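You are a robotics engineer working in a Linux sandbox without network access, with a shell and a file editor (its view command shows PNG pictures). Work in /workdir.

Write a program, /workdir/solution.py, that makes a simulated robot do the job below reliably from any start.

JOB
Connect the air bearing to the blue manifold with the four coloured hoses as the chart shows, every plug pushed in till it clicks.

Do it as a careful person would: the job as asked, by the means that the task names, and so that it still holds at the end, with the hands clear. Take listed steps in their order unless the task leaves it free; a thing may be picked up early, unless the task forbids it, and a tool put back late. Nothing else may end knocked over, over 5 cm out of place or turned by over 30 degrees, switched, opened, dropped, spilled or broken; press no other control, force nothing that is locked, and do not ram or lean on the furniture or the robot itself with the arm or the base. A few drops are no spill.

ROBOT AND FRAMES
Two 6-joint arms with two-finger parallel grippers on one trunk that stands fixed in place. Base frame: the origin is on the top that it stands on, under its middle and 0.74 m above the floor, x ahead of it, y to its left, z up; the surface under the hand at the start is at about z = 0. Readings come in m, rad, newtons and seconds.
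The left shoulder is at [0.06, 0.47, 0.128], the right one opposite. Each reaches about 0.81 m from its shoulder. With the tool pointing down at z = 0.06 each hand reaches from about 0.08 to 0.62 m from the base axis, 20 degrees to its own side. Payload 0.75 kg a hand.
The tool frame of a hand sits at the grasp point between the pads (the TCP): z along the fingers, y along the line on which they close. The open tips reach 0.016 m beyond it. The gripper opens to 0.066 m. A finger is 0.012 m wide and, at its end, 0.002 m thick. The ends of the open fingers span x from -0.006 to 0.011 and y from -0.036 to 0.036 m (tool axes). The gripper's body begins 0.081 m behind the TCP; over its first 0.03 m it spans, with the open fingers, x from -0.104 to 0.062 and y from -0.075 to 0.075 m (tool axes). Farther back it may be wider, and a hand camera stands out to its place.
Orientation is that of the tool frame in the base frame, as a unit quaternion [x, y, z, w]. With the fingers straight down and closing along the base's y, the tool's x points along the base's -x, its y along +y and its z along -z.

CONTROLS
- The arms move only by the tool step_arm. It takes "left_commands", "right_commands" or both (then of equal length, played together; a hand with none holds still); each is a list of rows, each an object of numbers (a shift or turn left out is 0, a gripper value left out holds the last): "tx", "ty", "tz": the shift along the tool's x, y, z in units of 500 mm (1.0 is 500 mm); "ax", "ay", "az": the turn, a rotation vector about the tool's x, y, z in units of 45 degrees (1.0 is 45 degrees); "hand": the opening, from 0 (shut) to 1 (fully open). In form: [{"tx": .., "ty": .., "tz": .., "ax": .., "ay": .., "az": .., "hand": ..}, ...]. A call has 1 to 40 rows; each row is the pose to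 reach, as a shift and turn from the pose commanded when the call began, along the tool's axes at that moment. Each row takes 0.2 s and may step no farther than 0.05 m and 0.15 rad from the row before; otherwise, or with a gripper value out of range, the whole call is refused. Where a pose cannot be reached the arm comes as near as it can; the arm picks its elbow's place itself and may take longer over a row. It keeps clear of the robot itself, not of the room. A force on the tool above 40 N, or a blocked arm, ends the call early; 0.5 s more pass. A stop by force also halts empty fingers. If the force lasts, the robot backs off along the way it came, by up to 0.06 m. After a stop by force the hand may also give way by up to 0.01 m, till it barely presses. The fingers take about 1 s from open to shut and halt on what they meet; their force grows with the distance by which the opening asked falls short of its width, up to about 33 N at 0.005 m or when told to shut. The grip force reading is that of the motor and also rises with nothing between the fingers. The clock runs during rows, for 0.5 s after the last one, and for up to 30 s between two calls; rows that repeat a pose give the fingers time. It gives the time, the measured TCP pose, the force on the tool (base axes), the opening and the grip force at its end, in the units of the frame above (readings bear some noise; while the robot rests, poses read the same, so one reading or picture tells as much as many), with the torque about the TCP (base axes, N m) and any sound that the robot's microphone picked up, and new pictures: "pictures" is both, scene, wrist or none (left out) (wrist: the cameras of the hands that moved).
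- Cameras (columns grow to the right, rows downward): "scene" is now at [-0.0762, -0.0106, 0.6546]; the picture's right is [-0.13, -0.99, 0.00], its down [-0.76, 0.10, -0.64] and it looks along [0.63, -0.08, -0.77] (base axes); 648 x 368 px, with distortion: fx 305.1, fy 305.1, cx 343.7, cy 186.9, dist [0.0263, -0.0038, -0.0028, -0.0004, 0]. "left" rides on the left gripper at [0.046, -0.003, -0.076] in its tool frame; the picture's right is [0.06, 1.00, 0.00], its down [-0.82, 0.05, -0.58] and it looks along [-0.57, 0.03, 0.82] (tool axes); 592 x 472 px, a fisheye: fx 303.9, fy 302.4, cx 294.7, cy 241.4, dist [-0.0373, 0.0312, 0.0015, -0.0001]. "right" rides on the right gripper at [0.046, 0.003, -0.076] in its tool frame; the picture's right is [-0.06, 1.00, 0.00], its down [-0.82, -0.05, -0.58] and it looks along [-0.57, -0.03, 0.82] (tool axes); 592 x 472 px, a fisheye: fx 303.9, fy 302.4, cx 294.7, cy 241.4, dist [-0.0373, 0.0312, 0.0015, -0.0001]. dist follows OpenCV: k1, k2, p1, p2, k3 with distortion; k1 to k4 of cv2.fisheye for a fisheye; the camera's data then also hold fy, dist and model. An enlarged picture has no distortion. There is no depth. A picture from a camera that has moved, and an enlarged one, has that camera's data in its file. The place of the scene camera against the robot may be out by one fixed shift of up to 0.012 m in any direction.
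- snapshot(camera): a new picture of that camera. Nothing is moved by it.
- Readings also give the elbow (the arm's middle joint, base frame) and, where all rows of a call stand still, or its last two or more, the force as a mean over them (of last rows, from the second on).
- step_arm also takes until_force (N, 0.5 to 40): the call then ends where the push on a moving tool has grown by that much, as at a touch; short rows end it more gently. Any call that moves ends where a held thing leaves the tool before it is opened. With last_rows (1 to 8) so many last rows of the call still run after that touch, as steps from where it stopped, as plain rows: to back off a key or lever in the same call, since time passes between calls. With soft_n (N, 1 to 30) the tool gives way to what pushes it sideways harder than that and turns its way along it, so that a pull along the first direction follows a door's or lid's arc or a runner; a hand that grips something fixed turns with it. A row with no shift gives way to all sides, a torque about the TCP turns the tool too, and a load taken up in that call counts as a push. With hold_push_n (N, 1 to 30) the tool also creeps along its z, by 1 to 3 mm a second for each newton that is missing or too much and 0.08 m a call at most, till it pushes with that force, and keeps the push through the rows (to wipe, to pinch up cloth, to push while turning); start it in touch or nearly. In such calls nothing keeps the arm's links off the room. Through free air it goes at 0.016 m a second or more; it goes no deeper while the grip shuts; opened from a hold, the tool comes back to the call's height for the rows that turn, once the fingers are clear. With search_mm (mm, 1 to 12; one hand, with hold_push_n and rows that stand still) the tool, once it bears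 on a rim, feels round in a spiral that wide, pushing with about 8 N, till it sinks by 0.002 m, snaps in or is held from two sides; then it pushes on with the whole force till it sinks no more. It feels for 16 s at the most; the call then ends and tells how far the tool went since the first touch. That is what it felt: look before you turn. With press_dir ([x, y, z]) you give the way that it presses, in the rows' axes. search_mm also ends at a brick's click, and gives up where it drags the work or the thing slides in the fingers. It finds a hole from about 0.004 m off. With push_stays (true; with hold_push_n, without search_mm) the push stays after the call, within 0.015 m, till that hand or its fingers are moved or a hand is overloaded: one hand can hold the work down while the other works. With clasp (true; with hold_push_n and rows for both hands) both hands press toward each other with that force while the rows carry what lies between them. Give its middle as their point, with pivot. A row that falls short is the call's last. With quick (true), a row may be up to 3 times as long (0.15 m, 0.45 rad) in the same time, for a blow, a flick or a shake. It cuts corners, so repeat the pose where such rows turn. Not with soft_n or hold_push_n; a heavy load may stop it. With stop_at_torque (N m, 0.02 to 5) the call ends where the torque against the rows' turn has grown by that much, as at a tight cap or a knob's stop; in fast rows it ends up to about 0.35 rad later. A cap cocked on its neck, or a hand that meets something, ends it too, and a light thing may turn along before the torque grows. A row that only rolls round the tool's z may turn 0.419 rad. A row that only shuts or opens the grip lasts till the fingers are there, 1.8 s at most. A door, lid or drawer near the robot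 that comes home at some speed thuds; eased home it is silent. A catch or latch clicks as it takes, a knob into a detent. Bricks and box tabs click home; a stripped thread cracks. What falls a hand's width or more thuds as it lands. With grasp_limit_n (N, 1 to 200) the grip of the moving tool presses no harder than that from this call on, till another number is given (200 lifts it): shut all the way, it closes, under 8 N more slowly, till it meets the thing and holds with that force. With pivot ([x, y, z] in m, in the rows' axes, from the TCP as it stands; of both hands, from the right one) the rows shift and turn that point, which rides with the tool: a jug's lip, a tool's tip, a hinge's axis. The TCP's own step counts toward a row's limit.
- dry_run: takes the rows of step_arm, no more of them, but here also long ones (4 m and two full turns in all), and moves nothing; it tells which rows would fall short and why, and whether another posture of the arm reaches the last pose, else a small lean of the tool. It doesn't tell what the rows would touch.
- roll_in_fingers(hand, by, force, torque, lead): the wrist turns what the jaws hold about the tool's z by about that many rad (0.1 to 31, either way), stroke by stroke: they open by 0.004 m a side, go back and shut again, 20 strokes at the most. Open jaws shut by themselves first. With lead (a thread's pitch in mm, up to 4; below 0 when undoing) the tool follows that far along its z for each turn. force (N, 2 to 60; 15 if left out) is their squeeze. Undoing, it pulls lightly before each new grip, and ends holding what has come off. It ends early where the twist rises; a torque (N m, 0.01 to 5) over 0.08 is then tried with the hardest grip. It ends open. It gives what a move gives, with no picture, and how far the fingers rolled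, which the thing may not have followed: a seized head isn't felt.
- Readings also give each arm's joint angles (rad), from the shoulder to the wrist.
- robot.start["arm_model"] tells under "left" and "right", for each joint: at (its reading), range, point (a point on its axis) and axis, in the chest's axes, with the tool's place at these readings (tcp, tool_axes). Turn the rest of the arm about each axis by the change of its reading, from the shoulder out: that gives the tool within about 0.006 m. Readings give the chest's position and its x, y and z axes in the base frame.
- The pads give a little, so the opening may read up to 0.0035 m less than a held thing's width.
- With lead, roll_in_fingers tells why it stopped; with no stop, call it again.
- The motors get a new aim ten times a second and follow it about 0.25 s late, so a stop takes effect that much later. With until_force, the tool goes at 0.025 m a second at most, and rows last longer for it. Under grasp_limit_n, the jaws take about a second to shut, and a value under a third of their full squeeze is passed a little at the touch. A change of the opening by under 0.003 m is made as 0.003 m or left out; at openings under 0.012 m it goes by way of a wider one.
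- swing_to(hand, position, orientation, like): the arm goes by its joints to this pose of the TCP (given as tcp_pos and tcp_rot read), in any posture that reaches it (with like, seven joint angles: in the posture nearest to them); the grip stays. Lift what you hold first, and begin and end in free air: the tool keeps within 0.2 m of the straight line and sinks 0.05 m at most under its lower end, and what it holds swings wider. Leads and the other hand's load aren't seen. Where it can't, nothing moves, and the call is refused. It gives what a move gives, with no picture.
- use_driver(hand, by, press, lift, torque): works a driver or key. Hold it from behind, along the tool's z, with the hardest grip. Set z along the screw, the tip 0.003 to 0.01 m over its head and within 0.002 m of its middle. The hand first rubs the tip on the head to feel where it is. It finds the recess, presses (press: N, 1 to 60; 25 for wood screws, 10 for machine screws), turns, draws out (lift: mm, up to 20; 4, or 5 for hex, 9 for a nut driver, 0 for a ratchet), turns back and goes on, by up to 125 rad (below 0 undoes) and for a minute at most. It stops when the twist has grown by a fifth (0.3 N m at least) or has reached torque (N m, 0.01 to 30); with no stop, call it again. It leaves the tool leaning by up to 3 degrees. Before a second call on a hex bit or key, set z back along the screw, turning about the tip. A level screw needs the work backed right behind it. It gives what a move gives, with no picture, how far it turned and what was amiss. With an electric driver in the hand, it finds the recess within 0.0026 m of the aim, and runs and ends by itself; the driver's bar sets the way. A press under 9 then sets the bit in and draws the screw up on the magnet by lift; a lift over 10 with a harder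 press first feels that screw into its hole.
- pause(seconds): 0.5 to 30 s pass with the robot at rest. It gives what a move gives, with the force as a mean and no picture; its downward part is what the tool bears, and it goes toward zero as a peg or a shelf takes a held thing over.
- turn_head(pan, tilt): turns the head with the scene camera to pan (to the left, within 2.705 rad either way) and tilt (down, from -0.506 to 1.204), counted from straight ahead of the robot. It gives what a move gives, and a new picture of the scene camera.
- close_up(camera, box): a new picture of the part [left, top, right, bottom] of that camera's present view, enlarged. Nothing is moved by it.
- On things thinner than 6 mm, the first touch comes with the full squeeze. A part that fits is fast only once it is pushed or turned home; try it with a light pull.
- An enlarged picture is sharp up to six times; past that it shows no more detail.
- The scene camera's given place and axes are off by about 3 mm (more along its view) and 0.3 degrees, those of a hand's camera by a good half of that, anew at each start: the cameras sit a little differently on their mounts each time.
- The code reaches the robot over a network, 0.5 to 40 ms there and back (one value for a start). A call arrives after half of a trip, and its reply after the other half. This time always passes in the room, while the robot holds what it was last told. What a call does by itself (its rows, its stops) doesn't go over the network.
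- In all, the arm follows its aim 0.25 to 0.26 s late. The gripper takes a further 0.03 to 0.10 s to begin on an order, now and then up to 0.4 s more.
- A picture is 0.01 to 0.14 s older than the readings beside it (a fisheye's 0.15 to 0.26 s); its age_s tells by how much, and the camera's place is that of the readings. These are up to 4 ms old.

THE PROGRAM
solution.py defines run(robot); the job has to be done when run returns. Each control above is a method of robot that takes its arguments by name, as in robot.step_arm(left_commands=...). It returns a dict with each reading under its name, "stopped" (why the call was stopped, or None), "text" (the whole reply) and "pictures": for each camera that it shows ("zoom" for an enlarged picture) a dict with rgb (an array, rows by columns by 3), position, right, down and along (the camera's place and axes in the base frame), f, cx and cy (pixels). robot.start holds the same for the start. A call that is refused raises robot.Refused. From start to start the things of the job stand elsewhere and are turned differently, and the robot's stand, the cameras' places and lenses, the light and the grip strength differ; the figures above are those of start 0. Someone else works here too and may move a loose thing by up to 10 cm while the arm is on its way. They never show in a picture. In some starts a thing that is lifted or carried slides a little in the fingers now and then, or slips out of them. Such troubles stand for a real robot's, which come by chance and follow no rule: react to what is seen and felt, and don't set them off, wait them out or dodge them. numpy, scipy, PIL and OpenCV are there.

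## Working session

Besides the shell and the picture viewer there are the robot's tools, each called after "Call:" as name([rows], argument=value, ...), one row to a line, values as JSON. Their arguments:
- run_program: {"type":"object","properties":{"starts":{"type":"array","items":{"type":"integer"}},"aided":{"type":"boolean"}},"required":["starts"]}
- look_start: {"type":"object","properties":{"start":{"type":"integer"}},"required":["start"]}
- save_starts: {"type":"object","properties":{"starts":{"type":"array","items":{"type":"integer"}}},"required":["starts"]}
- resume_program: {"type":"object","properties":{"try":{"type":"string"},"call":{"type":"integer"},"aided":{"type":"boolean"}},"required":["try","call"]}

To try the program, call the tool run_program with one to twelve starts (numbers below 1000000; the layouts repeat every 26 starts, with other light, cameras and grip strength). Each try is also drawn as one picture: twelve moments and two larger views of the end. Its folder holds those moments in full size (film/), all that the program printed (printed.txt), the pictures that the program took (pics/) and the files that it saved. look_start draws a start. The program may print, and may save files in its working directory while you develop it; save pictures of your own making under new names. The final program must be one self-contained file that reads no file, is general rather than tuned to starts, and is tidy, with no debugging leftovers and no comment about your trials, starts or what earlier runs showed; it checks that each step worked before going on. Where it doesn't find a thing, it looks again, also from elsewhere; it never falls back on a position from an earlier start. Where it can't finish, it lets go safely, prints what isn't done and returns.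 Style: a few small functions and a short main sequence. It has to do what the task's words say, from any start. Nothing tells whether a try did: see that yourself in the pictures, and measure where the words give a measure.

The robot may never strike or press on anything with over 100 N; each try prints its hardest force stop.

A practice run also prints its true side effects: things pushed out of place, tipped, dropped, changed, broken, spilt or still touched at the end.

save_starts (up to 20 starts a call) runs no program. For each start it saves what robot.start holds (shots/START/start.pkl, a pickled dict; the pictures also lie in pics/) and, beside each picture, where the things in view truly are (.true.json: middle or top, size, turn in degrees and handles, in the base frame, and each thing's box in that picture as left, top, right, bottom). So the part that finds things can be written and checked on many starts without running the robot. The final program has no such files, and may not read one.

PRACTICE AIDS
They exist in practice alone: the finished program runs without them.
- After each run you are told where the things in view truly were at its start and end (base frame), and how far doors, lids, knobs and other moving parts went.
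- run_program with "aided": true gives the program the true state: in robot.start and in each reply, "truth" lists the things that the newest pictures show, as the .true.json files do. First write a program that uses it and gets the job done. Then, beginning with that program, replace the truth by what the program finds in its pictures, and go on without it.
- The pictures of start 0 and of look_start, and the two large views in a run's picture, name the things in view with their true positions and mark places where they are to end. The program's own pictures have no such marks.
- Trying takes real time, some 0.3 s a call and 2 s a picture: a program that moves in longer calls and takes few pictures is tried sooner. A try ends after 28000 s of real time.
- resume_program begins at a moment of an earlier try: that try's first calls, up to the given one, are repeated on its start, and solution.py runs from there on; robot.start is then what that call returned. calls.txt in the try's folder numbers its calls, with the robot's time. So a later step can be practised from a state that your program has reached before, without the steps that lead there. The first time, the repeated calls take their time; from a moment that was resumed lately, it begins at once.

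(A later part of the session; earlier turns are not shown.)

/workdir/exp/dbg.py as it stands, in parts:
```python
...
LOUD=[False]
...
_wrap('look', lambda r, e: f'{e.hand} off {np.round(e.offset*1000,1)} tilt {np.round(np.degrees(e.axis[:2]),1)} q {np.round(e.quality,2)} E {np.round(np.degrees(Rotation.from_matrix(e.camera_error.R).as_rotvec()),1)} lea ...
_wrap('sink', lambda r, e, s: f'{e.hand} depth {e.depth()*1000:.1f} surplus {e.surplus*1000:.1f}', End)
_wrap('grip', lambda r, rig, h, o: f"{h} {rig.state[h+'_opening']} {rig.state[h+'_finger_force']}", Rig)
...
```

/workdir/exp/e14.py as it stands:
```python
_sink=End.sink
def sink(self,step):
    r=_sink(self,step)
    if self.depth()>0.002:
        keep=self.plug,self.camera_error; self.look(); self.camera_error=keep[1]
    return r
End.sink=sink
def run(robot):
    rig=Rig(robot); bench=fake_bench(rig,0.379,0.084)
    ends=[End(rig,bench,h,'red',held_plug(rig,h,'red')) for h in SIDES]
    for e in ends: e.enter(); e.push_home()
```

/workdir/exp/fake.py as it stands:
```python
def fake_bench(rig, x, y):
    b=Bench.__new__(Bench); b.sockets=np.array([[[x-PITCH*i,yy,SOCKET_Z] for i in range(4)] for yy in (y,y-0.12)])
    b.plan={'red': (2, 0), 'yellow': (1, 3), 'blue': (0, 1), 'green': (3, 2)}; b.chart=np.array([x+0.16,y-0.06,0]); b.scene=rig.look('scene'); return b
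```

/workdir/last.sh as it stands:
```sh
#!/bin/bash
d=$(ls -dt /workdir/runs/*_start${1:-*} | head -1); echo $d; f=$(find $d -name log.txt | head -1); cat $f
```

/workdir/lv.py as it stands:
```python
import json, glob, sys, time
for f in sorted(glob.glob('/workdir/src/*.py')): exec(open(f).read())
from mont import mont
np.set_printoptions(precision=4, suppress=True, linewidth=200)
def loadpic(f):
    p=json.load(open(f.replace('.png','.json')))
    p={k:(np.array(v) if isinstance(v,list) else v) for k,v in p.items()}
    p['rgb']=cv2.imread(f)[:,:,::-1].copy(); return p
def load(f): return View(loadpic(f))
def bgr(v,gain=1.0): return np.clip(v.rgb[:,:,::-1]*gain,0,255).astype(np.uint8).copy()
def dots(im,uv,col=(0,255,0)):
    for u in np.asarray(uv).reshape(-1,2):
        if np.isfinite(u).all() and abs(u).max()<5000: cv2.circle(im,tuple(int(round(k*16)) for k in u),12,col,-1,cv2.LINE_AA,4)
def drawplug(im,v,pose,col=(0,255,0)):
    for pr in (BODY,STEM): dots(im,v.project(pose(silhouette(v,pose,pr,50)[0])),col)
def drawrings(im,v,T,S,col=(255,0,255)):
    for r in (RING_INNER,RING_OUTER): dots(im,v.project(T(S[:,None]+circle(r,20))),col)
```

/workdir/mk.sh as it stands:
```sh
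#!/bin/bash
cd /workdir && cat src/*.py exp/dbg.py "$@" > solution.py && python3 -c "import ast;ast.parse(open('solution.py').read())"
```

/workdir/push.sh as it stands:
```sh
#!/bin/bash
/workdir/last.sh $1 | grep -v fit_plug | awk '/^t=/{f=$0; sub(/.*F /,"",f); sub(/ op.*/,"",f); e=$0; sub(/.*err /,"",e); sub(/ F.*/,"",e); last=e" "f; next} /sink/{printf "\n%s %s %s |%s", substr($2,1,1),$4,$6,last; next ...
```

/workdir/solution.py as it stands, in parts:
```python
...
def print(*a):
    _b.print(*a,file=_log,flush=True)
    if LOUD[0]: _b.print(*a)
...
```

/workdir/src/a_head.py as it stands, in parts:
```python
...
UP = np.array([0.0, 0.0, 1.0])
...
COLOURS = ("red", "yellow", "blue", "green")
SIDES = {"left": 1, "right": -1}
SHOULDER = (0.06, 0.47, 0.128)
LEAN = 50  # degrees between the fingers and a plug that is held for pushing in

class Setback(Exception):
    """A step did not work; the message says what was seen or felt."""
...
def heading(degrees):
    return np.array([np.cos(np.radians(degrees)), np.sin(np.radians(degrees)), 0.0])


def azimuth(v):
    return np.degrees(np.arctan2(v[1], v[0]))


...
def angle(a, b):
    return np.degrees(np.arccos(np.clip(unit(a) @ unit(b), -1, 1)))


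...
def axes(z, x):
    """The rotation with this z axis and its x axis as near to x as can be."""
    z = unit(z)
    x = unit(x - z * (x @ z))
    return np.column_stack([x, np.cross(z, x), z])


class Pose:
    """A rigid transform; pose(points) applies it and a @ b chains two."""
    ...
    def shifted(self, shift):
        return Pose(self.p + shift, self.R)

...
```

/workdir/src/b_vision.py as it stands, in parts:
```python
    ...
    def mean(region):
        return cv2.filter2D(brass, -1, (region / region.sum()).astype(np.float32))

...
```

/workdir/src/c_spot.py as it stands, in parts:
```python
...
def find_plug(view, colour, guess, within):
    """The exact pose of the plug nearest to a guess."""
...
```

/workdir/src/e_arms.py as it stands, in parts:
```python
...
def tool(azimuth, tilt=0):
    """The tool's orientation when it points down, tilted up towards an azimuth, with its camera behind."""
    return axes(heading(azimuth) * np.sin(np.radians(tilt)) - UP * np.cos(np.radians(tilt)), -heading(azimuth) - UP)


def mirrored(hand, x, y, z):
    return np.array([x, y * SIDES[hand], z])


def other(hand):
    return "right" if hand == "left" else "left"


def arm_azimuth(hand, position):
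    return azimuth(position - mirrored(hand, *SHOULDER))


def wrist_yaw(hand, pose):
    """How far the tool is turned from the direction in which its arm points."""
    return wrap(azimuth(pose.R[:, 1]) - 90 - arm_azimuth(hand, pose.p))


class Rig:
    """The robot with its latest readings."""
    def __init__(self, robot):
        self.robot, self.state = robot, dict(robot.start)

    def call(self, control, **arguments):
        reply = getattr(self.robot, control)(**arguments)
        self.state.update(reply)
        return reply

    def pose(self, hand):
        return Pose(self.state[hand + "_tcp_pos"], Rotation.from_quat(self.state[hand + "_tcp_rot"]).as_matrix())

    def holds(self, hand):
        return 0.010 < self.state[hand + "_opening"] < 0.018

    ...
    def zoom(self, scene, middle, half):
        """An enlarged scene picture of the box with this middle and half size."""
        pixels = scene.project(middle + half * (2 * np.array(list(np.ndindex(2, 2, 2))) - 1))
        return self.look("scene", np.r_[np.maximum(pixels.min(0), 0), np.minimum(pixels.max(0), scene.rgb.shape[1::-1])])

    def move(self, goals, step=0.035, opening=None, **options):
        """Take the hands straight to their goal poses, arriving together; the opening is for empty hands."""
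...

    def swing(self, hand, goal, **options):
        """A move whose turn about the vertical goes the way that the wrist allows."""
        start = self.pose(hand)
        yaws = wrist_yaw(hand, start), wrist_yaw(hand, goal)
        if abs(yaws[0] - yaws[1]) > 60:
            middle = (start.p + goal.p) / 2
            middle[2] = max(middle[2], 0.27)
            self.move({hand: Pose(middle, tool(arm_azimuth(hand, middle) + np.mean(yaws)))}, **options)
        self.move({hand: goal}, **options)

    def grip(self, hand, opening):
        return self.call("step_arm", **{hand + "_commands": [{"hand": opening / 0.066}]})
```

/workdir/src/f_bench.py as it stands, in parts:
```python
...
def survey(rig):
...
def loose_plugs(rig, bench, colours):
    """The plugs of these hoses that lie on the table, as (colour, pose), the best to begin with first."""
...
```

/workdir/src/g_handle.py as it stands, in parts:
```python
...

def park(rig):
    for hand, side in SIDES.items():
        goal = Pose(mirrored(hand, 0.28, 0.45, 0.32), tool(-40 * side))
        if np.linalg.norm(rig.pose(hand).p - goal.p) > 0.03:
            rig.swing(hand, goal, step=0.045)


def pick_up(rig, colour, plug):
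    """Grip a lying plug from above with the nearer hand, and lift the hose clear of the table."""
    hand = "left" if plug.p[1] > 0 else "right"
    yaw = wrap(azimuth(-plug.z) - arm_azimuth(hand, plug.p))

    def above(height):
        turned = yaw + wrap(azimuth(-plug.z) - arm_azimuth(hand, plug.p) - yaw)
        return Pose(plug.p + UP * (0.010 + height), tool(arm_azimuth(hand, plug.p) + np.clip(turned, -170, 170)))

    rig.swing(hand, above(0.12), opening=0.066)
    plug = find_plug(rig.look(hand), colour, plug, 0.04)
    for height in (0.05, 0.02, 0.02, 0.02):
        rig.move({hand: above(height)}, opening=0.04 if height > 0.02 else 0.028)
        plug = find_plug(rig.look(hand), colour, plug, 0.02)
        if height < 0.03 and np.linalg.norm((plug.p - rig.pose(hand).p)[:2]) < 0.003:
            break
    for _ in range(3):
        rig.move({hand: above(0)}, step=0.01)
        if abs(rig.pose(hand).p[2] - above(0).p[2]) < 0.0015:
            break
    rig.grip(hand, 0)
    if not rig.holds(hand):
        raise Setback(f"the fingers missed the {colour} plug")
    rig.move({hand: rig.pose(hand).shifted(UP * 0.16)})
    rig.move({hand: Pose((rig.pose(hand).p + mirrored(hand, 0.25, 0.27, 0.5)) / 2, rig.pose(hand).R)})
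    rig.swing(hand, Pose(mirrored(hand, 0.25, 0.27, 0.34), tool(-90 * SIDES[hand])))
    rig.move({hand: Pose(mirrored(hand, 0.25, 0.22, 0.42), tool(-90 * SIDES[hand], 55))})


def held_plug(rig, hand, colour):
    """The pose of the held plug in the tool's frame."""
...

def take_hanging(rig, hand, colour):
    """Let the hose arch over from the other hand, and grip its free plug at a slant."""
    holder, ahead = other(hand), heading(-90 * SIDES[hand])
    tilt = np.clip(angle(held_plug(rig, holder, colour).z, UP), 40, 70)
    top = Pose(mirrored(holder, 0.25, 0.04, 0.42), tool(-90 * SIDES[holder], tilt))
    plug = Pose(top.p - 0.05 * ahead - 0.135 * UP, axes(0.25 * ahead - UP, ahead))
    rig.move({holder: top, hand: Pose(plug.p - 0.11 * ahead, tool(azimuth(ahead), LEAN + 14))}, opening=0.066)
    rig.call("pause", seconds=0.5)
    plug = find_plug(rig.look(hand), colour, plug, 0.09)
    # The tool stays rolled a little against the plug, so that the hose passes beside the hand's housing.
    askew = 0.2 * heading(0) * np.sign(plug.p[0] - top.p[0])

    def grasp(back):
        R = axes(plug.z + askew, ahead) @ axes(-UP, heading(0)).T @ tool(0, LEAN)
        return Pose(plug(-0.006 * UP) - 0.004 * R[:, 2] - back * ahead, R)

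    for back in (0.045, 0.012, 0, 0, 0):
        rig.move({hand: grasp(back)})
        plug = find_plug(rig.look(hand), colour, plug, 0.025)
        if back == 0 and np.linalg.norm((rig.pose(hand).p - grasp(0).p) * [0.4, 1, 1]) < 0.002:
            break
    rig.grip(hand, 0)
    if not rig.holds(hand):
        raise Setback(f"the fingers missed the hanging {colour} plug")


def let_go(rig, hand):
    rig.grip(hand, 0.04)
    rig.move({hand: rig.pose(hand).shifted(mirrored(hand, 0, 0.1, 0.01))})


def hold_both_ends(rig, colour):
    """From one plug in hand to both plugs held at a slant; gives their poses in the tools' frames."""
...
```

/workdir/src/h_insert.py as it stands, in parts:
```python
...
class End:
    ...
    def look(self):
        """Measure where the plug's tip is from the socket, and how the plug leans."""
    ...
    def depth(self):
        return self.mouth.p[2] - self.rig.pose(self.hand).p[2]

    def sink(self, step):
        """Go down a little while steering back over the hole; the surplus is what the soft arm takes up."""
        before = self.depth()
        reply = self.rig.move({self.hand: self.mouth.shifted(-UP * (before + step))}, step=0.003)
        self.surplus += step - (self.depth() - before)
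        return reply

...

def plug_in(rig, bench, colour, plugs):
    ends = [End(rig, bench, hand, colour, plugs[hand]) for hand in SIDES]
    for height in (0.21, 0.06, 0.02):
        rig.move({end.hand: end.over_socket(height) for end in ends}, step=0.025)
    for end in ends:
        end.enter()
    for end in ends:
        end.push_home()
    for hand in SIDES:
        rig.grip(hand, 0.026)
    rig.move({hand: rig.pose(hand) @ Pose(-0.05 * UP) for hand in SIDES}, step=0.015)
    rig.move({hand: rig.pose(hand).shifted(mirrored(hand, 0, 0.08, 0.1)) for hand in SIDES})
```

View /workdir/runs/020_start3/film.png

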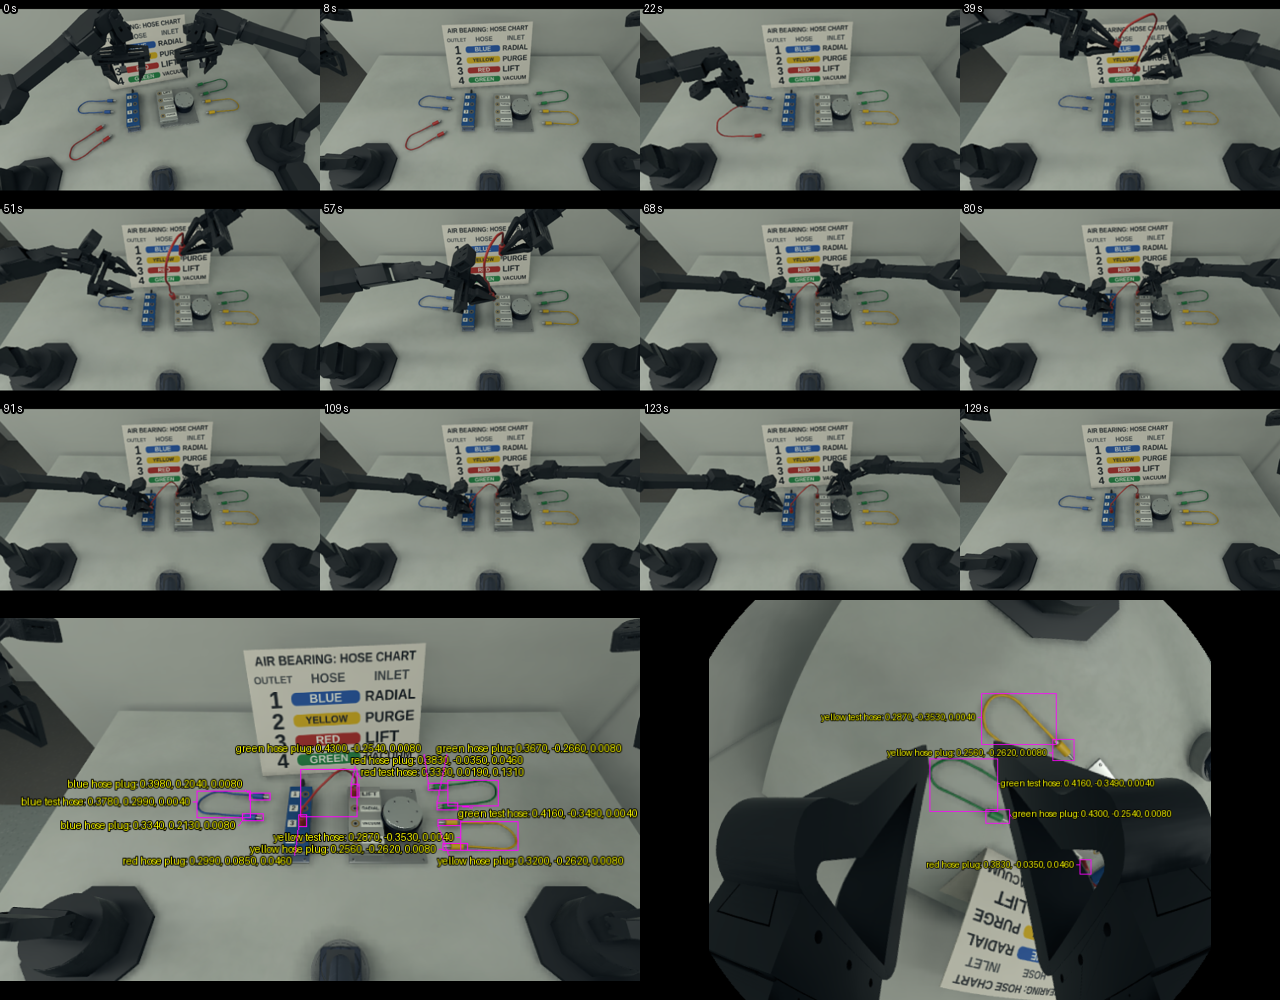

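```bash
cd /workdir && cat $(find runs/020_start3 -name log.txt) | cut -c1-200 | tail -n +150; ./push.sh 3; cat kin.py
```

```text
t=97.1 l [0.298 0.085 0.062] err [ 0.4 -0.7  0. ] 0.7° F [3.7, -5.7, 10.3] op 0.0146 q [ 1.36  0.57 -1.92]
    sink left depth 10.2 surplus 15.1
t=98.2 l [0.298 0.085 0.062] err [ 0.6 -0.4  3.7] 0.4° F [-1.4, -1.3, 16.8] op 0.0146 q [ 1.38  0.57 -1.94]
    sink left depth 10.5 surplus 18.8
t=99.4 l [0.298 0.085 0.062] err [ 0.6 -0.5  3.5] 0.5° F [-0.7, 0.1, 19.5] op 0.0146 q [ 1.4   0.58 -1.95]
    sink left depth 11.0 surplus 22.3
t=100.5 l [0.298 0.086 0.061] err [ 0.5 -0.2  3.5] 0.6° F [-0.3, 1.0, 22.6] op 0.0146 q [ 1.4   0.57 -1.95]
    sink left depth 11.5 surplus 25.8
t=101.7 l [0.298 0.085 0.061] err [ 0.6 -0.5  3.5] 0.6° F [-7.3, 7.6, 27.5] op 0.0146 q [ 1.4   0.57 -1.95]
    sink left depth 12.0 surplus 29.3
t=102.8 l [0.298 0.085 0.06 ] err [ 0.6 -0.6  3.7] 0.3° F [-5.6, 9.3, 31.4] op 0.0146 q [ 1.39  0.57 -1.94]
    sink left depth 12.3 surplus 33.0
t=103.9 l [0.298 0.085 0.059] err [ 0.6 -0.9  2.3] 0.3° F [-7.8, 9.0, 33.9] op 0.0146 q [ 1.4   0.57 -1.95]
    sink left depth 14.0 surplus 35.3
   >> step_arm ['heard: snap']
t=105.1 l [0.298 0.085 0.052] err [-0.  -0.3 -2.2] 0.7° F [-8.1, 7.0, 29.8] op 0.0147 q [ 1.39  0.57 -1.96]
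    sink left depth 20.2 surplus 33.1
t=107.8 l [0.297 0.087 0.053] err [ -0.2   1.1 -28.2] 2.5° F [15.0, -25.1, -5.4] op 0.0148 q [ 1.3   0.56 -1.85]
    sink left depth 19.3 surplus 4.9
t=109.0 r [ 0.393 -0.045  0.071] err [-0.2  1.1  3.9] 0.2° F [-5.4, -4.5, 11.2] op 0.0147 q [ 1.22  0.74 -1.76]
    sink right depth 10.1 surplus 11.6
t=110.1 r [ 0.393 -0.045  0.07 ] err [-0.2  1.1  3.3] 0.4° F [-4.3, -3.2, 11.8] op 0.0147 q [ 1.22  0.74 -1.77]
    sink right depth 10.8 surplus 14.9
t=111.2 r [ 0.393 -0.045  0.069] err [0.  0.9 2.9] 0.4° F [-9.8, -7.7, 14.5] op 0.0147 q [ 1.23  0.74 -1.77]
    sink right depth 11.9 surplus 17.8
t=112.4 r [ 0.393 -0.045  0.068] err [0.1 0.9 3.6] 0.6° F [-10.1, -10.3, 18.9] op 0.0147 q [ 1.23  0.74 -1.77]
    sink right depth 12.3 surplus 21.4
t=113.5 r [ 0.393 -0.045  0.068] err [0.1 1.2 3.9] 0.4° F [-11.8, -9.5, 19.4] op 0.0147 q [ 1.22  0.74 -1.77]
    sink right depth 12.4 surplus 25.3
t=114.7 r [ 0.393 -0.045  0.068] err [0.1 1.3 3.8] 0.4° F [-5.2, -9.5, 24.7] op 0.0147 q [ 1.22  0.74 -1.77]
    sink right depth 12.6 surplus 29.1
   >> step_arm ['heard: snap']
t=115.8 r [ 0.393 -0.045  0.064] err [-0.1  1.  -0.1] 0.2° F [-3.9, -6.4, 23.9] op 0.0146 q [ 1.23  0.73 -1.78]
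    sink right depth 16.7 surplus 29.0
t=118.4 r [ 0.392 -0.046  0.064] err [ -0.7   0.4 -24.9] 1.7° F [6.3, 11.8, -3.4] op 0.0146 q [ 1.17  0.73 -1.72]
    sink right depth 16.6 surplus 4.1
    grip left 0.0258 0.0
    grip right 0.0258 0.5
t=122.6 l [0.294 0.13  0.08 ] err [-4.5  7.7 -8.7] 2.6° F [7.0, -6.8, -5.7] op 0.0258 q [ 1.12  0.66 -1.71]
t=122.6 r [ 0.396 -0.091  0.086] err [ 1.  -3.4 -9.5] 1.3° F [10.3, 8.3, -4.9] op 0.0256 q [ 1.08  0.81 -1.67]
t=124.2 l [0.289 0.213 0.178] err [-4.7  2.4 -1.7] 0.5° F [0.9, -1.2, -7.1] op 0.0258 q [ 0.84  1.03 -1.49]
t=124.2 r [ 0.395 -0.174  0.184] err [-0.2 -2.8 -1.6] 0.6° F [0.6, 0.4, -7.3] op 0.0256 q [ 0.92  1.09 -1.52]
t=126.7 l [0.278 0.451 0.322] err [-1.6  0.5  1.6] 1.1° F [-4.2, 0.0, -7.1] op 0.0258 q [ 0.02  1.88 -0.62]
t=129.3 r [ 0.279 -0.45   0.319] err [-1.3 -0.2 -1.2] 1.4° F [0.7, 0.4, -6.1] op 0.0256 q [ 0.02  1.87 -0.63]

/workdir/runs/021_start3
 held_plug left p [6. -0.5 5.5] z [0.751 0.047 0.659] lean 49 above 8.0 ok True
 held_plug right p [2. 1.2 8.7] z [0.756 0.019 0.654] lean 49 above 2.6 ok True ## [-3.8 -3.1 22.6] tilt [-2.1 -1. ] q [0.55 0.49] L 49 p [6.2 -0.5 5.7] ## [1.6 -0.2 10.3] tilt [-0.4 -0.7] q [0.61 0.38] L 48 p [6.4 -0.1 5.4] ## [-0.6 -0.7 6.5] tilt [0.3 -0.1] q [0.67 0.29] L 48 p [6.2 -0.5 5.1]
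l -2.9 -0.6 |[-1.1 -0.8 -0.6] 0.4° [1.6, -1.3, 4.2]
l -1.4 -1.2 |[-0.2 0.3 -0.6] 0.3° [-0.3, 0.4, 3.6]
l 0.9 -0.5 |[-0.2 -0.4 0.7] 0.3° [-0.1, 0.6, 3.2]
l 3.0 0.4 |[0.7 -0.7 0.9] 0.1° [-2.9, 3.5, 6.8] ## [0.2 -0.2 -3.1] tilt [-1.3 2.4] q [0.65 0.22] L 51 p [5.9 -0.4 5.6]
l 3.3 3.1 |[0.7 -0.9 2.7] 0.4° [-0.4, 1.4, 7.9] ## [0.2 -0.3 -3.2] tilt [-1.5 2.5] q [0.68 0.27] L 51 p [6.1 -0.4 5.4]
l 5.6 3.8 |[0.5 -0.6 0.7] 0.7° [1.5, -0.4, 8.0] ## [0.1 -0.4 -5.6] tilt [-1.3 1.7] q [0.62 0.23] L 51 p [6.2 -0.5 5.4]
l 8.7 3.7 |[0.2 -0. -0.1] 0.4° [-0.3, -0.8, 5.1] ## [-0. -0.7 -8.8] tilt [-1.4 0.5] q [0.54 0.22] L 49 p [6. -0.2 5.6]
l 10.7 5.7 |[0.4 -0. 2. ] 0.3° [-1.4, 1.5, 10.8] ## [0. -0.6 -10.5] tilt [-1.3 -0.3] q [0.56 0.21] L 48 p [6. -0.3 5.2]
l 11.2 9.2 |[0.6 -0.3 3.5] 0.4° [-4.5, 5.9, 15.9] ## [-0.1 -0.9 -10.8] tilt [-1.9 -0.1] q [0.57 0.23] L 48 p [5.9 -0.5 5. ]
l 11.2 13.2 |[0.3 -0.4 4. ] 0.7° [-4.5, 6.7, 19.8] ## [-0.1 -0.5 -10.9] tilt [-2.1 1.1] q [0.55 0.26] L 50 p [6.1 -0.3 5.4]
l 11.3 17.1 |[0.4 -0.5 3.9] 0.5° [-7.6, 10.0, 21.1] ## [-0.2 -0.6 -11. ] tilt [-2.4 1.1] q [0.49 0.24] L 50 p [6.1 -0.3 5.5]
l 12.1 20.3 |[0.6 -1.3 3.2] 0.3° [-6.0, 11.2, 27.5] ## [-0.2 -0.5 -11.2] tilt [-2.6 2.3] q [0.54 0.22] L 51 p [5.5 -0.3 4.8]
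l 12.3 24.1 |[0.5 -1.3 3.8] 0.5° [-10.6, 12.1, 31.7] ## [-0.2 -0.3 -11.2] tilt [-2.7 3. ] q [0.54 0.23] L 52 p [5.3 -0.3 4.7]
l 12.6 27.8 |[0.4 -1.4 3.7] 0.9° [-7.9, 12.3, 33.6] ## [-0.4 -0.3 -11.2] tilt [-2.7 2.9] q [0.57 0.21] L 52 p [5.1 -0.3 4.7]
l 12.9 31.5 |[0.5 -1.6 3.7] 0.3° [-12.9, 12.9, 32.8] ## [-0.2 -0.2 -11.2] tilt [-2.5 3. ] q [0.55 0.22] L 52 p [5.2 -0.4 4.2]
l 17.4 31.0 |[-0.1 -2.1 -0.5] 0.5° [-6.6, 5.4, 32.3] ## [-0.1 -0. -12.3] tilt [-1. 3.2] q [0.52 0.24] L 52 p [4.4 -0.6 1.8]
 >> step_arm ['heard: snap']
l 20.9 31.5 |[-0.4 -1.4 0.5] 0.6° [-3.6, 4.8, 33.4] ## [-1.6 13.1 -14.1] tilt [-3.2 16.6] q [0.3 0.2] L 65 p [6.7 -0.7 -2.8]
l 19.8 5.1 |[-0.1 0.3 -26.4] 2.3° [12.4, -27.0, -1.9] ## [-1.2 11.1 -14.2] tilt [-1.3 13.1] q [0.44 0.19] L 59 p [5.4 -1.1 -1.3] ## [-10.6 0.3 8.5] tilt [3.2 -1.9] q [0.59 0.23] L 49 p [1.9 1.4 8.7] ## [-1.7 -2.3 10.1] tilt [0.4 0.5] q [0.63 0.18] L 49 p [1.7 1.3 8.5] ## [-0.8 0.2 5.2] tilt [-0.5 -0.7] q [0.58 0.19] L 50 p [1.7 1.2 9.1]
r -3.9 1.7 |[1.6 2.7 1.7] 0.4° [1.3, 0.7, 2.8]
r -1.3 1.0 |[-0.1 1.4 -0.7] 0.2° [3.5, 3.5, 1.9]
r -0.1 -0.2 |[-0.5 0.4 -1.2] 0.4° [4.8, 4.3, 1.5]
r 0.6 2.1 |[-0.1 -0.4 2.3] 0.6° [4.2, 1.7, 3.0]
r 1.9 3.8 |[1. -1.6 1.7] 0.4° [2.3, 1.9, 4.3]
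r 3.5 5.2 |[0.4 -0.3 1.4] 0.2° [-1.0, -2.5, 4.9] ## [-0. 1.1 -3.4] tilt [0.2 0.9] q [0.58 0.22] L 49 p [1.6 1.2 9.2]
r 5.4 6.3 |[0.8 -0.3 1.1] 0.6° [-8.3, -9.8, 10.4] ## [0.1 0.6 -4.9] tilt [-0.2 0.4] q [0.59 0.27] L 48 p [2. 1.1 8.3]
r 5.7 9.0 |[0.9 0.3 2.7] 0.5° [-3.5, -6.1, 10.2] ## [0. 1.2 -5.2] tilt [-0.2 0.1] q [0.57 0.24] L 49 p [1.8 1.1 8.8]
r 10.2 7.5 |[0.5 0.5 -1.5] 0.3° [-4.7, -4.5, 7.4] ## [0. 0.7 -9.6] tilt [0.4 -0.5] q [0.45 0.23] L 49 p [2.1 1. 8.7]
r 10.7 11.0 |[0.6 0.5 3.5] 0.2° [-3.6, -8.6, 12.9] ## [-0. 1.3 -10.3] tilt [-0.1 0.1] q [0.46 0.2 ] L 49 p [1.8 1. 8.7]
r 11.7 14.0 |[0.6 0.3 3. ] 0.3° [-2.1, -8.8, 15.7] ## [-0. 1.6 -11. ] tilt [0.1 0.8] q [0.49 0.17] L 49 p [1.6 0.9 9. ]
r 12.3 17.4 |[1. 0.3 3.4] 0.7° [-8.9, -9.1, 15.5] ## [-0.1 0. -11.3] tilt [-0.3 -0.4] q [0.5 0.18] L 51 p [2.2 1.4 7.7]
r 12.6 21.1 |[0.9 0.4 3.7] 0.6° [-9.5, -10.2, 17.6] ## [-0.1 0.1 -11.7] tilt [-0. -1.5] q [0.47 0.2 ] L 51 p [2. 1.4 8.4]
r 12.8 24.9 |[0.7 0.5 3.8] 0.5° [-9.5, -11.9, 20.5] ## [-0.1 1.5 -12.2] tilt [0.1 -0.2] q [0.48 0.14] L 50 p [1.8 1.4 8.9]
r 12.9 28.8 |[0.8 0.5 3.9] 0.4° [-8.5, -12.5, 24.8] ## [0. 0.7 -12. ] tilt [0.4 -0.4] q [0.53 0.19] L 50 p [1.8 1.4 8.9]
 >> step_arm ['heard: snap']
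r 17.3 28.4 |[1.1 0.4 -0.4] 0.2° [-9.6, -10.2, 24.3] ## [1.4 -5.4 -15.4] tilt [2.4 -6.5] q [0.37 0.12] L 56 p [3.6 1.3 6.3]
r 16.9 4.4 |[0.6 0.5 -24. ] 1.3° [6.6, 10.0, -0.2] ## [1.1 -7.5 -15. ] tilt [2.2 -9.5] q [0.33 0.15] L 57 p [3.7 1.7 5.8]from lv import *
import pickle
st=pickle.load(open('/workdir/shots/0/start.pkl','rb'))
def fk(h,q):
    m=st['arm_model'][h]; T=Pose()
    for i in range(7):
        a=np.array(m['axis'][i]); 
        if np.linalg.norm(a)<.5: continue
        T=T@Pose().turned(turn(a*(q[i]-m['at'][i])),np.array(m['point'][i]))
    return (T@Pose(m['tcp'],np.array(m['tool_axes']).T)).shifted([0,0,0.128])
def ik(h,P,q0):
    def res(q):
        F=fk(h,q); return np.r_[(F.p-P.p)*5,Rotation.from_matrix(F.R@P.R.T).as_rotvec(),q[2]]
    r=least_squares(res,q0,method='lm'); return r.x,np.linalg.norm(r.fun)
def path(h,poses,q0=None):
    q=np.array(st['arm_model'][h]['at']) if q0 is None else q0; out=[]; A=fk(h,q); Q=[]
    for B in poses:
        w=Rotation.from_matrix(A.R.T@B.R).as_rotvec()
        for f in np.linspace(0,1,6)[1:]:
            q,e=ik(h,Pose(A.p+(B.p-A.p)*f,A.R@turn(w*f)),q); Q.append(q)
        out.append((q,e)); A=B
    return out,np.array(Q)
```

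```bash
cd /workdir && cat t13.py; echo ------; cat t12.py; echo -----; grep -l "hold_push_n\|soft_n" exp/*.py runs/*/solution.py; grep -h "hold_push_n\|soft_n" exp/*.py | head; python3 -c "
import pickle
st=pickle.load(open('shots/0/start.pkl','rb'))
print(st['arm_model']['left'])"
```

```text
from kin import *
def jac(h,q):
    F=fk(h,q); J=[]
    for i in (0,1,3,4,5,6):
        d=np.zeros(7); d[i]=1e-5; G=fk(h,q+d); J.append(np.r_[G.p-F.p,Rotation.from_matrix(G.R@F.R.T).as_rotvec()]/1e-5)
    return np.array(J).T
for name,K in (('menagerie',np.array([43,265,227,10,37,10.])),('stiffwrist',np.array([100,400,300,40,60,20.]))):
  print(name)
  for h,s,x,y in (('left',1,0.295,0.084),('right',-1,0.379,-0.037),('left',1,0.16,0.13),('left',1,0.44,-0.07),('right',-1,0.16,0.015),('right',-1,0.44,-0.19),('right',-1,0.3,-0.19)):
    az=-s*max(90,22-s*arm_azimuth(h,np.array([x,y,0])))
    o,Q=path(h,[Pose([0.25,0.06*s,0.3],tool(-90*s,60)),Pose([x,y,0.27],tool(az,50)),Pose([x,y,0.062],tool(az,50))])
    J=jac(h,o[2][0]); C=J@np.diag(1/K)@J.T; d=C@np.array([0,0,-25,0,0,0]); r=heading(arm_azimuth(h,np.array([x,y,0])))
    pre=np.linalg.solve(C,np.r_[-0.0057,0.0093,-0.0315,0,0,0])
    print(h,x,y,'offset mm',(d[:3]*1000).round(1),'radial/vert %.2f'%(d[:3]@r/-d[2]),'tang %.2f'%(d[:3]@np.cross(UP,r)/-d[2]),'rot',np.degrees(d[3:]).round(1))
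------
import lv
from lv import *
S=np.load('tmp/sockets.npy'); lv.DEBUG=[]
old=lv.lettering; P=[]
def L(p): P.append(p); return old(p)
lv.lettering=L
rows=[]
for s in (0,2,4,5,11):
    P.clear()
    try: read_chart(load(f'survey/{s}/006_zoom.png'),load(f'survey/{s}/003_zoom.png'),S[s])
    except Setback as e: pass
    rows.append(np.hstack([np.pad(cv2.resize(p[:,:,::-1],(130,50)),((1,1),(1,1),(0,0))) for p in P[8:16]]))
cv2.imwrite('tmp/m.png',np.clip(np.vstack(rows)*1.3,0,255).astype(np.uint8))
-----
runs/013_start3/solution.py
{'at': [0.9636, 0.6161, 0.0, 0.64752, 0.00087, 1.89578, 0.95609], 'range': [[-3.05433, 3.05433], [-1.81514, 1.22173], [0.0, 0.0], [0.03491, 3.10669], [-3.05433, 3.05433], [-1.8326, 2.19911], [-3.05433, 3.05433]], 'point': [[0.06, 0.47, -0.048], [0.06, 0.47, 0.0], [0.06, 0.47, 0.0], [0.1867, 0.2877, 0.2105], [0.2954, 0.1312, 0.2709], [0.3498, 0.0529, 0.3012], [0.3487, 0.0544, 0.1964]], 'axis': [[0.0, 0.0, -1.0], [0.8212, 0.5706, 0.0], [0.0, 0.0, 0.0], [0.8212, 0.5706, 0.0], [-0.5439, 0.7828, -0.3024], [0.8213, 0.5704, -0.0008], [0.0108, -0.0141, 0.9998]], 'slides': [False, False, False, False, False, False, False], 'tcp': [0.3478, 0.0557, 0.1015], 'tool_axes': [[-0.9999, 0.0068, 0.0101], [0.0069, 0.9999, 0.0141], [-0.01, 0.0141, -0.9999]]}
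```

```bash
cd /workdir && python3 - <<'E'
import re
p='src/h_insert.py'; s=open(p).read()
old=s[s.index('    def sink(self, step):'):s.index('def plug_in')]
new='''    def sink(self, step, slant=0.0):
        """Go down a little while steering back over the hole; the surplus is what the soft arm takes up."""
        before, outward = self.depth(), heading(arm_azimuth(self.hand, self.socket))
        reply = self.rig.move({self.hand: self.mouth.shifted(-UP * (before + step) - slant * step * outward)}, step=0.003)
        self.surplus += step - (self.depth() - before)
        return reply

    def push_home(self):
        """Push ever harder till the plug clicks, then take the load off.

        The soft arm pushes straight down only when it is also led towards its shoulder.
        """
        clicked = False
        while not clicked and self.surplus < 0.04 and self.depth() < 0.024 and self.rig.state[self.hand + "_ft_force"][2] < 34:
            clicked = "snap" in self.sink(0.004, SLANT)["text"]
        self.sink(0.004 - self.surplus, SLANT)
        if not clicked:
            raise Setback(f"the {self.colour} plug did not click")


'''
s=s.replace(old,new); open(p,'w').write(s)
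p='src/a_head.py'; s=open(p).read()
s=s.replace("LEAN = 50 ","SLANT = 0.45\nLEAN = 50 "); open(p,'w').write(s)
E
sed -i 's/def sink(self,step):/def sink(self,step,slant=0):/; s/_sink(self,step)/_sink(self,step,slant)/' exp/e14.py; sed -i "s/lambda r, e, s: f'{e.hand} depth/lambda r, e, *s: f'{e.hand} depth/" exp/dbg.py; ./mk.sh exp/fake.py exp/e14.py
```

```text
(no output)
```

Call:
resume_program(try="020_start3", call=59)

```text
start 3: the program ran to its end; ended at 113 s after 72 calls; force stops 0; side effects: ab red a is still touched; ab red b is still touched; picture: runs/022_start3/film.png
truly, at the start (base frame, m): blue test hose middle [0.378, 0.299, 0.004]; blue hose plug middle [0.334, 0.213, 0.008], turned 160.0 degrees; blue hose plug middle [0.398, 0.204, 0.008], turned 171.0 degrees; yellow test hose middle [0.287, -0.353, 0.004]; yellow hose plug middle [0.256, -0.262, 0.008], turned 177.0 degrees; yellow hose plug middle [0.32, -0.262, 0.008], turned 4.0 degrees; red test hose middle [0.182, 0.305, 0.004]; red hose plug middle [0.203, 0.21, 0.008], turned 33.0 degrees; red hose plug middle [0.257, 0.244, 0.008], turned -150.0 degrees; green test hose middle [0.416, -0.349, 0.004]; green hose plug middle [0.367, -0.266, 0.008], turned -173.0 degrees; green hose plug middle [0.43, -0.254, 0.008], turned -176.0 degrees; hose chart middle [0.58, 0.006, 0.133], turned -85.0 degrees
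truly, at the end (base frame, m): blue test hose middle [0.378, 0.299, 0.004]; blue hose plug middle [0.334, 0.213, 0.008], turned 160.0 degrees; yellow test hose middle [0.287, -0.353, 0.004]; yellow hose plug middle [0.256, -0.262, 0.008], turned 177.0 degrees; yellow hose plug middle [0.32, -0.262, 0.008], turned 4.0 degrees; red test hose middle [0.335, 0.022, 0.131]; red hose plug middle [0.383, -0.035, 0.046], turned 68.0 degrees; red hose plug middle [0.299, 0.086, 0.046], turned 68.0 degrees; green test hose middle [0.416, -0.349, 0.004]; green hose plug middle [0.367, -0.266, 0.008], turned -173.0 degrees; green hose plug middle [0.43, -0.254, 0.008], turned -176.0 degrees; hose chart middle [0.58, 0.006, 0.133], turned -85.0 degrees
```

```bash
cd /workdir && ./push.sh 3
```

```text
/workdir/runs/022_start3
 held_plug left p [6.1 -0.4 5.4] z [0.749 0.046 0.661] lean 49 above 8.1 ok True
 held_plug right p [1.9 1.3 8.9] z [0.759 0.016 0.65 ] lean 49 above 2.5 ok True ## [-3.7 -3. 22.7] tilt [-2.2 -1.3] q [0.58 0.49] L 49 p [6.2 -0.5 5.4] ## [1.7 -0.2 10.4] tilt [-0.1 -0.4] q [0.63 0.38] L 49 p [6.3 -0.1 5.5] ## [-0.3 0.3 6. ] tilt [0.3 -0.2] q [0.65 0.3 ] L 48 p [6.2 -0.4 5.1]
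l 0.3 -3.3 |[-1.5 1. -3.3] 0.6° [-3.8, 3.4, 2.3]
l 1.5 -1.5 |[0.6 -1.1 1.8] 0.3° [-1.1, 4.0, 4.5]
l 1.3 1.7 |[0.9 -1.8 3.2] 0.5° [-0.1, 2.6, 6.4]
l 3.6 2.4 |[0.6 -0.9 0.7] 0.2° [-3.0, 0.2, 3.4] ## [-0.1 -1.3 -3.8] tilt [-1.6 0.3] q [0.68 0.22] L 49 p [6. -0.3 5.5]
l 4.8 4.2 |[0.5 -1. 1.8] 0.5° [1.1, -1.7, 7.4] ## [0.1 0. -5.1] tilt [-1.4 3.3] q [0.65 0.23] L 52 p [6.1 -0.2 5.4]
l 5.9 6.1 |[0.5 -1. 1.9] 0.5° [1.3, -1.2, 8.9] ## [0.1 -0.5 -6.1] tilt [-1.6 2.2] q [0.68 0.23] L 51 p [6.2 -0.3 5.3]
l 9.1 5.9 |[0.4 -0.3 -0.2] 0.3° [-0.6, -1.3, 6.5] ## [-0. -0.1 -9.3] tilt [-1.5 1.8] q [0.55 0.24] L 50 p [6. -0.2 5.3]
l 9.5 9.5 |[0.9 -1.6 3.6] 0.7° [4.0, -5.7, 8.7] ## [0. -0.3 -9.7] tilt [-1. 1.3] q [0.56 0.22] L 50 p [5.9 -0.2 5.7]
l 10.6 12.4 |[1.2 -1.1 2.9] 0.7° [3.1, -6.4, 11.2] ## [-0. -0.8 -10.5] tilt [-1.5 -0.9] q [0.54 0.21] L 48 p [6.1 -0.2 5.5]
l 11.8 15.2 |[1.3 -1.2 2.8] 0.6° [4.5, -4.1, 15.7] ## [-0.1 -0.5 -11.6] tilt [-1.6 -0.4] q [0.54 0.24] L 49 p [6.1 -0.5 5.1]
l 12.2 18.8 |[1.1 -0.8 3.6] 0.4° [3.0, -6.2, 13.1] ## [-0.1 -0.6 -11.8] tilt [-1.1 -1.6] q [0.46 0.22] L 47 p [5.9 -0.5 5.2]
l 12.4 22.6 |[0.9 -0.8 3.8] 0.7° [4.2, -4.1, 21.0] ## [-0.1 0.5 -12.1] tilt [-1. 0.7] q [0.5 0.2] L 49 p [5.9 -0.6 5.2]
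 >> step_arm ['heard: snap']
l 16.3 22.7 |[0.7 -0.5 0.1] 0.5° [0.9, -3.2, 17.6] ## [-0.4 5.7 -15.2] tilt [-0.9 5.1] q [0.35 0.16] L 53 p [7.2 -0.6 2.8]
l 15.9 4.4 |[-4. 7.5 -18.3] 2.6° [-0.9, -3.0, 3.3] ## [-1.4 12.4 -14.2] tilt [-3. 17.7] q [0.36 0.19] L 63 p [7.8 -0.6 2.7] ## [-10.6 0.2 9.1] tilt [3.4 -1.9] q [0.59 0.2 ] L 50 p [1.9 1.6 9. ] ## [-1.8 -2.9 7.6] tilt [-0.3 0.2] q [0.63 0.2 ] L 49 p [2. 1.5 8.3] ## [-1.4 -0.5 6.7] tilt [-0.3 -2.8] q [0.67 0.24] L 51 p [1.7 1.5 9. ]
r -8.1 4.1 |[2.3 5.2 4.1] 1.1° [0.6, 1.8, 3.9]
r 1.0 -2.0 |[-1.3 -0.8 -6.1] 0.8° [4.9, 5.2, 0.9]
r 0.5 1.5 |[-0.4 -1. 3.5] 0.2° [-3.7, -1.6, 1.6]
r 0.8 4.2 |[1.9 -0.8 2.7] 0.6° [1.3, -0.7, 3.8]
r 2.5 5.5 |[1.6 -0.4 1.3] 0.4° [-5.2, -5.0, 6.8] ## [0.9 -1.3 -1.4] tilt [0.8 -0.7] q [0.56 0.29] L 51 p [2.3 1.2 7.7]
r 3.6 7.4 |[1.5 -1.1 1.9] 0.3° [-6.9, -7.0, 7.9] ## [0.5 -1.3 -1.8] tilt [0.4 -0.3] q [0.49 0.25] L 51 p [2.3 1.3 8. ]
r 4.8 9.2 |[1.8 -1. 1.8] 0.5° [-5.0, -7.7, 10.9] ## [0.2 -0.5 -3.9] tilt [-0.1 0.9] q [0.52 0.24] L 50 p [1.9 1.6 8.6]
r 10.2 6.8 |[1.3 -0.9 -2.4] 0.2° [-3.3, -6.5, 7.3] ## [0. -0.8 -9.2] tilt [0.2 0.9] q [0.45 0.19] L 51 p [2. 1.2 8.2]
r 11.0 10.0 |[2.3 0.3 3.2] 0.4° [3.3, -2.6, 10.7] ## [-0. 0.9 -10. ] tilt [0.2 3. ] q [0.46 0.2 ] L 49 p [1.8 1.2 8.3]
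r 11.4 13.6 |[2.3 0.1 3.6] 0.6° [5.9, -1.3, 11.2] ## [0. -0.1 -10.3] tilt [0.4 2.5] q [0.56 0.22] L 50 p [1.8 1.3 8.4]
r 11.9 17.1 |[2.4 0.2 3.5] 0.6° [-3.0, -6.2, 12.6] ## [-0. 0.4 -10.5] tilt [0.4 3.9] q [0.43 0.2 ] L 48 p [1.9 1.3 8.1]
r 12.1 20.9 |[2.3 0.3 3.8] 0.7° [3.7, -2.0, 15.8] ## [-0. 1.6 -11. ] tilt [0.6 4.9] q [0.5 0.18] L 47 p [2. 1.4 8.8]
r 12.7 24.3 |[2.4 0.3 3.4] 0.7° [-0.1, -5.2, 18.0] ## [0.1 0.8 -11.4] tilt [0.8 3.7] q [0.53 0.21] L 48 p [2.1 1.4 8.3]
r 12.8 28.2 |[2.5 0.3 3.9] 0.6° [0.9, -2.4, 17.4] ## [-0.1 1. -11.6] tilt [0.4 3.5] q [0.52 0.19] L 49 p [1.9 1.4 8.1]
r 12.9 32.1 |[2.5 0.3 3.9] 0.7° [1.9, -2.4, 22.6] ## [-0.1 0.6 -11.6] tilt [0.5 2.8] q [0.51 0.21] L 49 p [1.8 1.4 8.2]
r 13.3 35.7 |[2.5 0.3 3.6] 0.9° [3.9, -1.7, 19.8] ## [0. 0.3 -11.9] tilt [0.4 2.9] q [0.48 0.17] L 49 p [1.9 1.3 8.2]
 >> step_arm ['heard: snap']
r 17.3 35.7 |[2.2 0.5 0. ] 0.4° [9.3, 5.7, 20.2] ## [1.2 -4.6 -15.4] tilt [2.3 -4.7] q [0.39 0.12] L 57 p [3. 1.2 7.2]
r 16.1 5.2 |[-7.9 -10. -30.5] 3.6° [-1.4, -5.7, 3.4] ## [0.5 -8.4 -14.8] tilt [0.2 -11. ] q [0.32 0.15] L 58 p [4.1 1.2 6.4]
```

```bash
cd /workdir && python3 - <<'E'
p='src/e_arms.py'; s=open(p).read()
old=s[s.index('    def swing(self'):s.index('    def grip(self')]
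new='''    def swing(self, goals, **options):
        """A move whose turn about the vertical goes the way that the wrist allows."""
        middles = {}
        for hand, goal in goals.items():
            start = self.pose(hand)
            yaws = wrist_yaw(hand, start), wrist_yaw(hand, goal)
            if abs(yaws[0] - yaws[1]) > 110:
                middle = np.maximum((start.p + goal.p) / 2, [-1, -1, 0.27])
                middles[hand] = Pose(middle, tool(arm_azimuth(hand, middle) + np.mean(yaws)))
        if middles:
            self.move(middles, **options)
        self.move(goals, **options)

'''
s=s.replace(old,new)
s=s.replace("self.robot, self.state = robot, dict(robot.start)","self.robot, self.state, self.clicks = robot, dict(robot.start), 0")
s=s.replace("        self.state.update(reply)\n","        self.state.update(reply)\n        self.clicks += \"snap\" in reply[\"text\"]\n")
open(p,'w').write(s)

p='src/g_handle.py'; s=open(p).read()
old=s[s.index('def park'):s.index('def pick_up')]
new='''def park(rig):
    """Take the empty hands up and out of the scene camera's view."""
    low = [hand for hand in SIDES if rig.pose(hand).p[2] < 0.2]
    if low:
        rig.move({hand: Pose(np.r_[rig.pose(hand).p[:2] + [0, 0.03 * SIDES[hand]], 0.25], rig.pose(hand).R) for hand in low})
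    rig.swing({hand: Pose(mirrored(hand, 0.28, 0.45, 0.32), tool(-40 * side)) for hand, side in SIDES.items()}, step=0.045)


'''
s=s.replace(old,new)
s=s.replace("rig.swing(hand, above(0.12), opening=0.066)","rig.swing({hand: above(0.12)}, opening=0.066)")
s=s.replace("rig.swing(hand, Pose(mirrored(hand, 0.25, 0.27, 0.34), tool(-90 * SIDES[hand])))","rig.swing({hand: Pose(mirrored(hand, 0.25, 0.27, 0.34), tool(-90 * SIDES[hand]))})")
old=s[s.index('def take_hanging'):s.index('def let_go')]
new='''def take_hanging(rig, hand, colour):
    """Let the hose arch over from the other hand, and grip its free plug at a slant."""
    holder, ahead = other(hand), heading(-90 * SIDES[hand])
    tilt = np.clip(angle(held_plug(rig, holder, colour).z, UP), 40, 65)
    top = Pose(mirrored(holder, 0.25, 0.04, 0.42), tool(-90 * SIDES[holder], tilt))
    plug = Pose(top.p - 0.05 * ahead - 0.135 * UP, axes(0.25 * ahead - UP, ahead))
    rig.move({holder: top, hand: Pose(plug.p - 0.11 * ahead, tool(azimuth(ahead), LEAN + 14))}, opening=0.066)
    rig.call("pause", seconds=0.5)
    plug = find_plug(rig.look(hand), colour, plug, 0.09)
    # The tool stays rolled a little against the plug, so that the hose passes beside the hand's housing.
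    askew = 0.25 * heading(0) * np.sign(plug.p[0] - top.p[0])

    def grasp(back):
        return Pose(plug(-0.007 * UP) - 0.004 * R[:, 2] - back * ahead, R)

    for back in (0.045, 0.012, 0, 0, 0):
        if back:
            R = axes(plug.z + askew, ahead) @ axes(-UP, heading(0)).T @ tool(0, LEAN)
        rig.move({hand: grasp(back)})
        plug = find_plug(rig.look(hand), colour, plug, 0.025)
        if back == 0 and np.linalg.norm((rig.pose(hand).p - grasp(0).p) * [0.4, 1, 1]) < 0.002:
            break
    rig.grip(hand, 0)
    if not rig.holds(hand):
        raise Setback(f"the fingers missed the hanging {colour} plug")


'''
s=s.replace(old,new)
open(p,'w').write(s)

p='src/h_insert.py'; s=open(p).read()
old=s[s.index('        clicked = False'):s.index('def plug_in')]
new='''        clicks, force = self.rig.clicks, self.hand + "_ft_force"
        while self.rig.clicks == clicks and self.surplus < 0.06 and self.depth() < 0.024 and np.linalg.norm(self.rig.state[force]) < 34:
            self.sink(0.004, SLANT)
        self.sink(0.004 - self.surplus, SLANT)
        if self.rig.clicks == clicks:
            raise Setback(f"the {self.colour} plug did not click")


'''
s=s.replace(old,new); open(p,'w').write(s)
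E
cat > exp/e15.py <<'E'
def run(robot):
    rig=Rig(robot)
    park(rig); bench=survey(rig); print(bench.plan,bench.chart,bench.sockets[:,0])
    todo=list(COLOURS)
    try:
      while todo:
        colour,plug=loose_plugs(rig,bench,todo)[0]
        print('=====',colour)
        pick_up(rig,colour,plug)
        plugs=hold_both_ends(rig,colour)
        plug_in(rig,bench,colour,plugs)
        todo.remove(colour)
        park(rig)
    except Setback as e:
        LOUD[0]=True; print('SETBACK',e); rig.look('scene')
    rig.zoom(bench.scene,bench.sockets.mean((0,1))+0.07*UP,np.array([0.13,0.13,0.1]))
E
./mk.sh exp/e15.py
```

```text
(no output)
```

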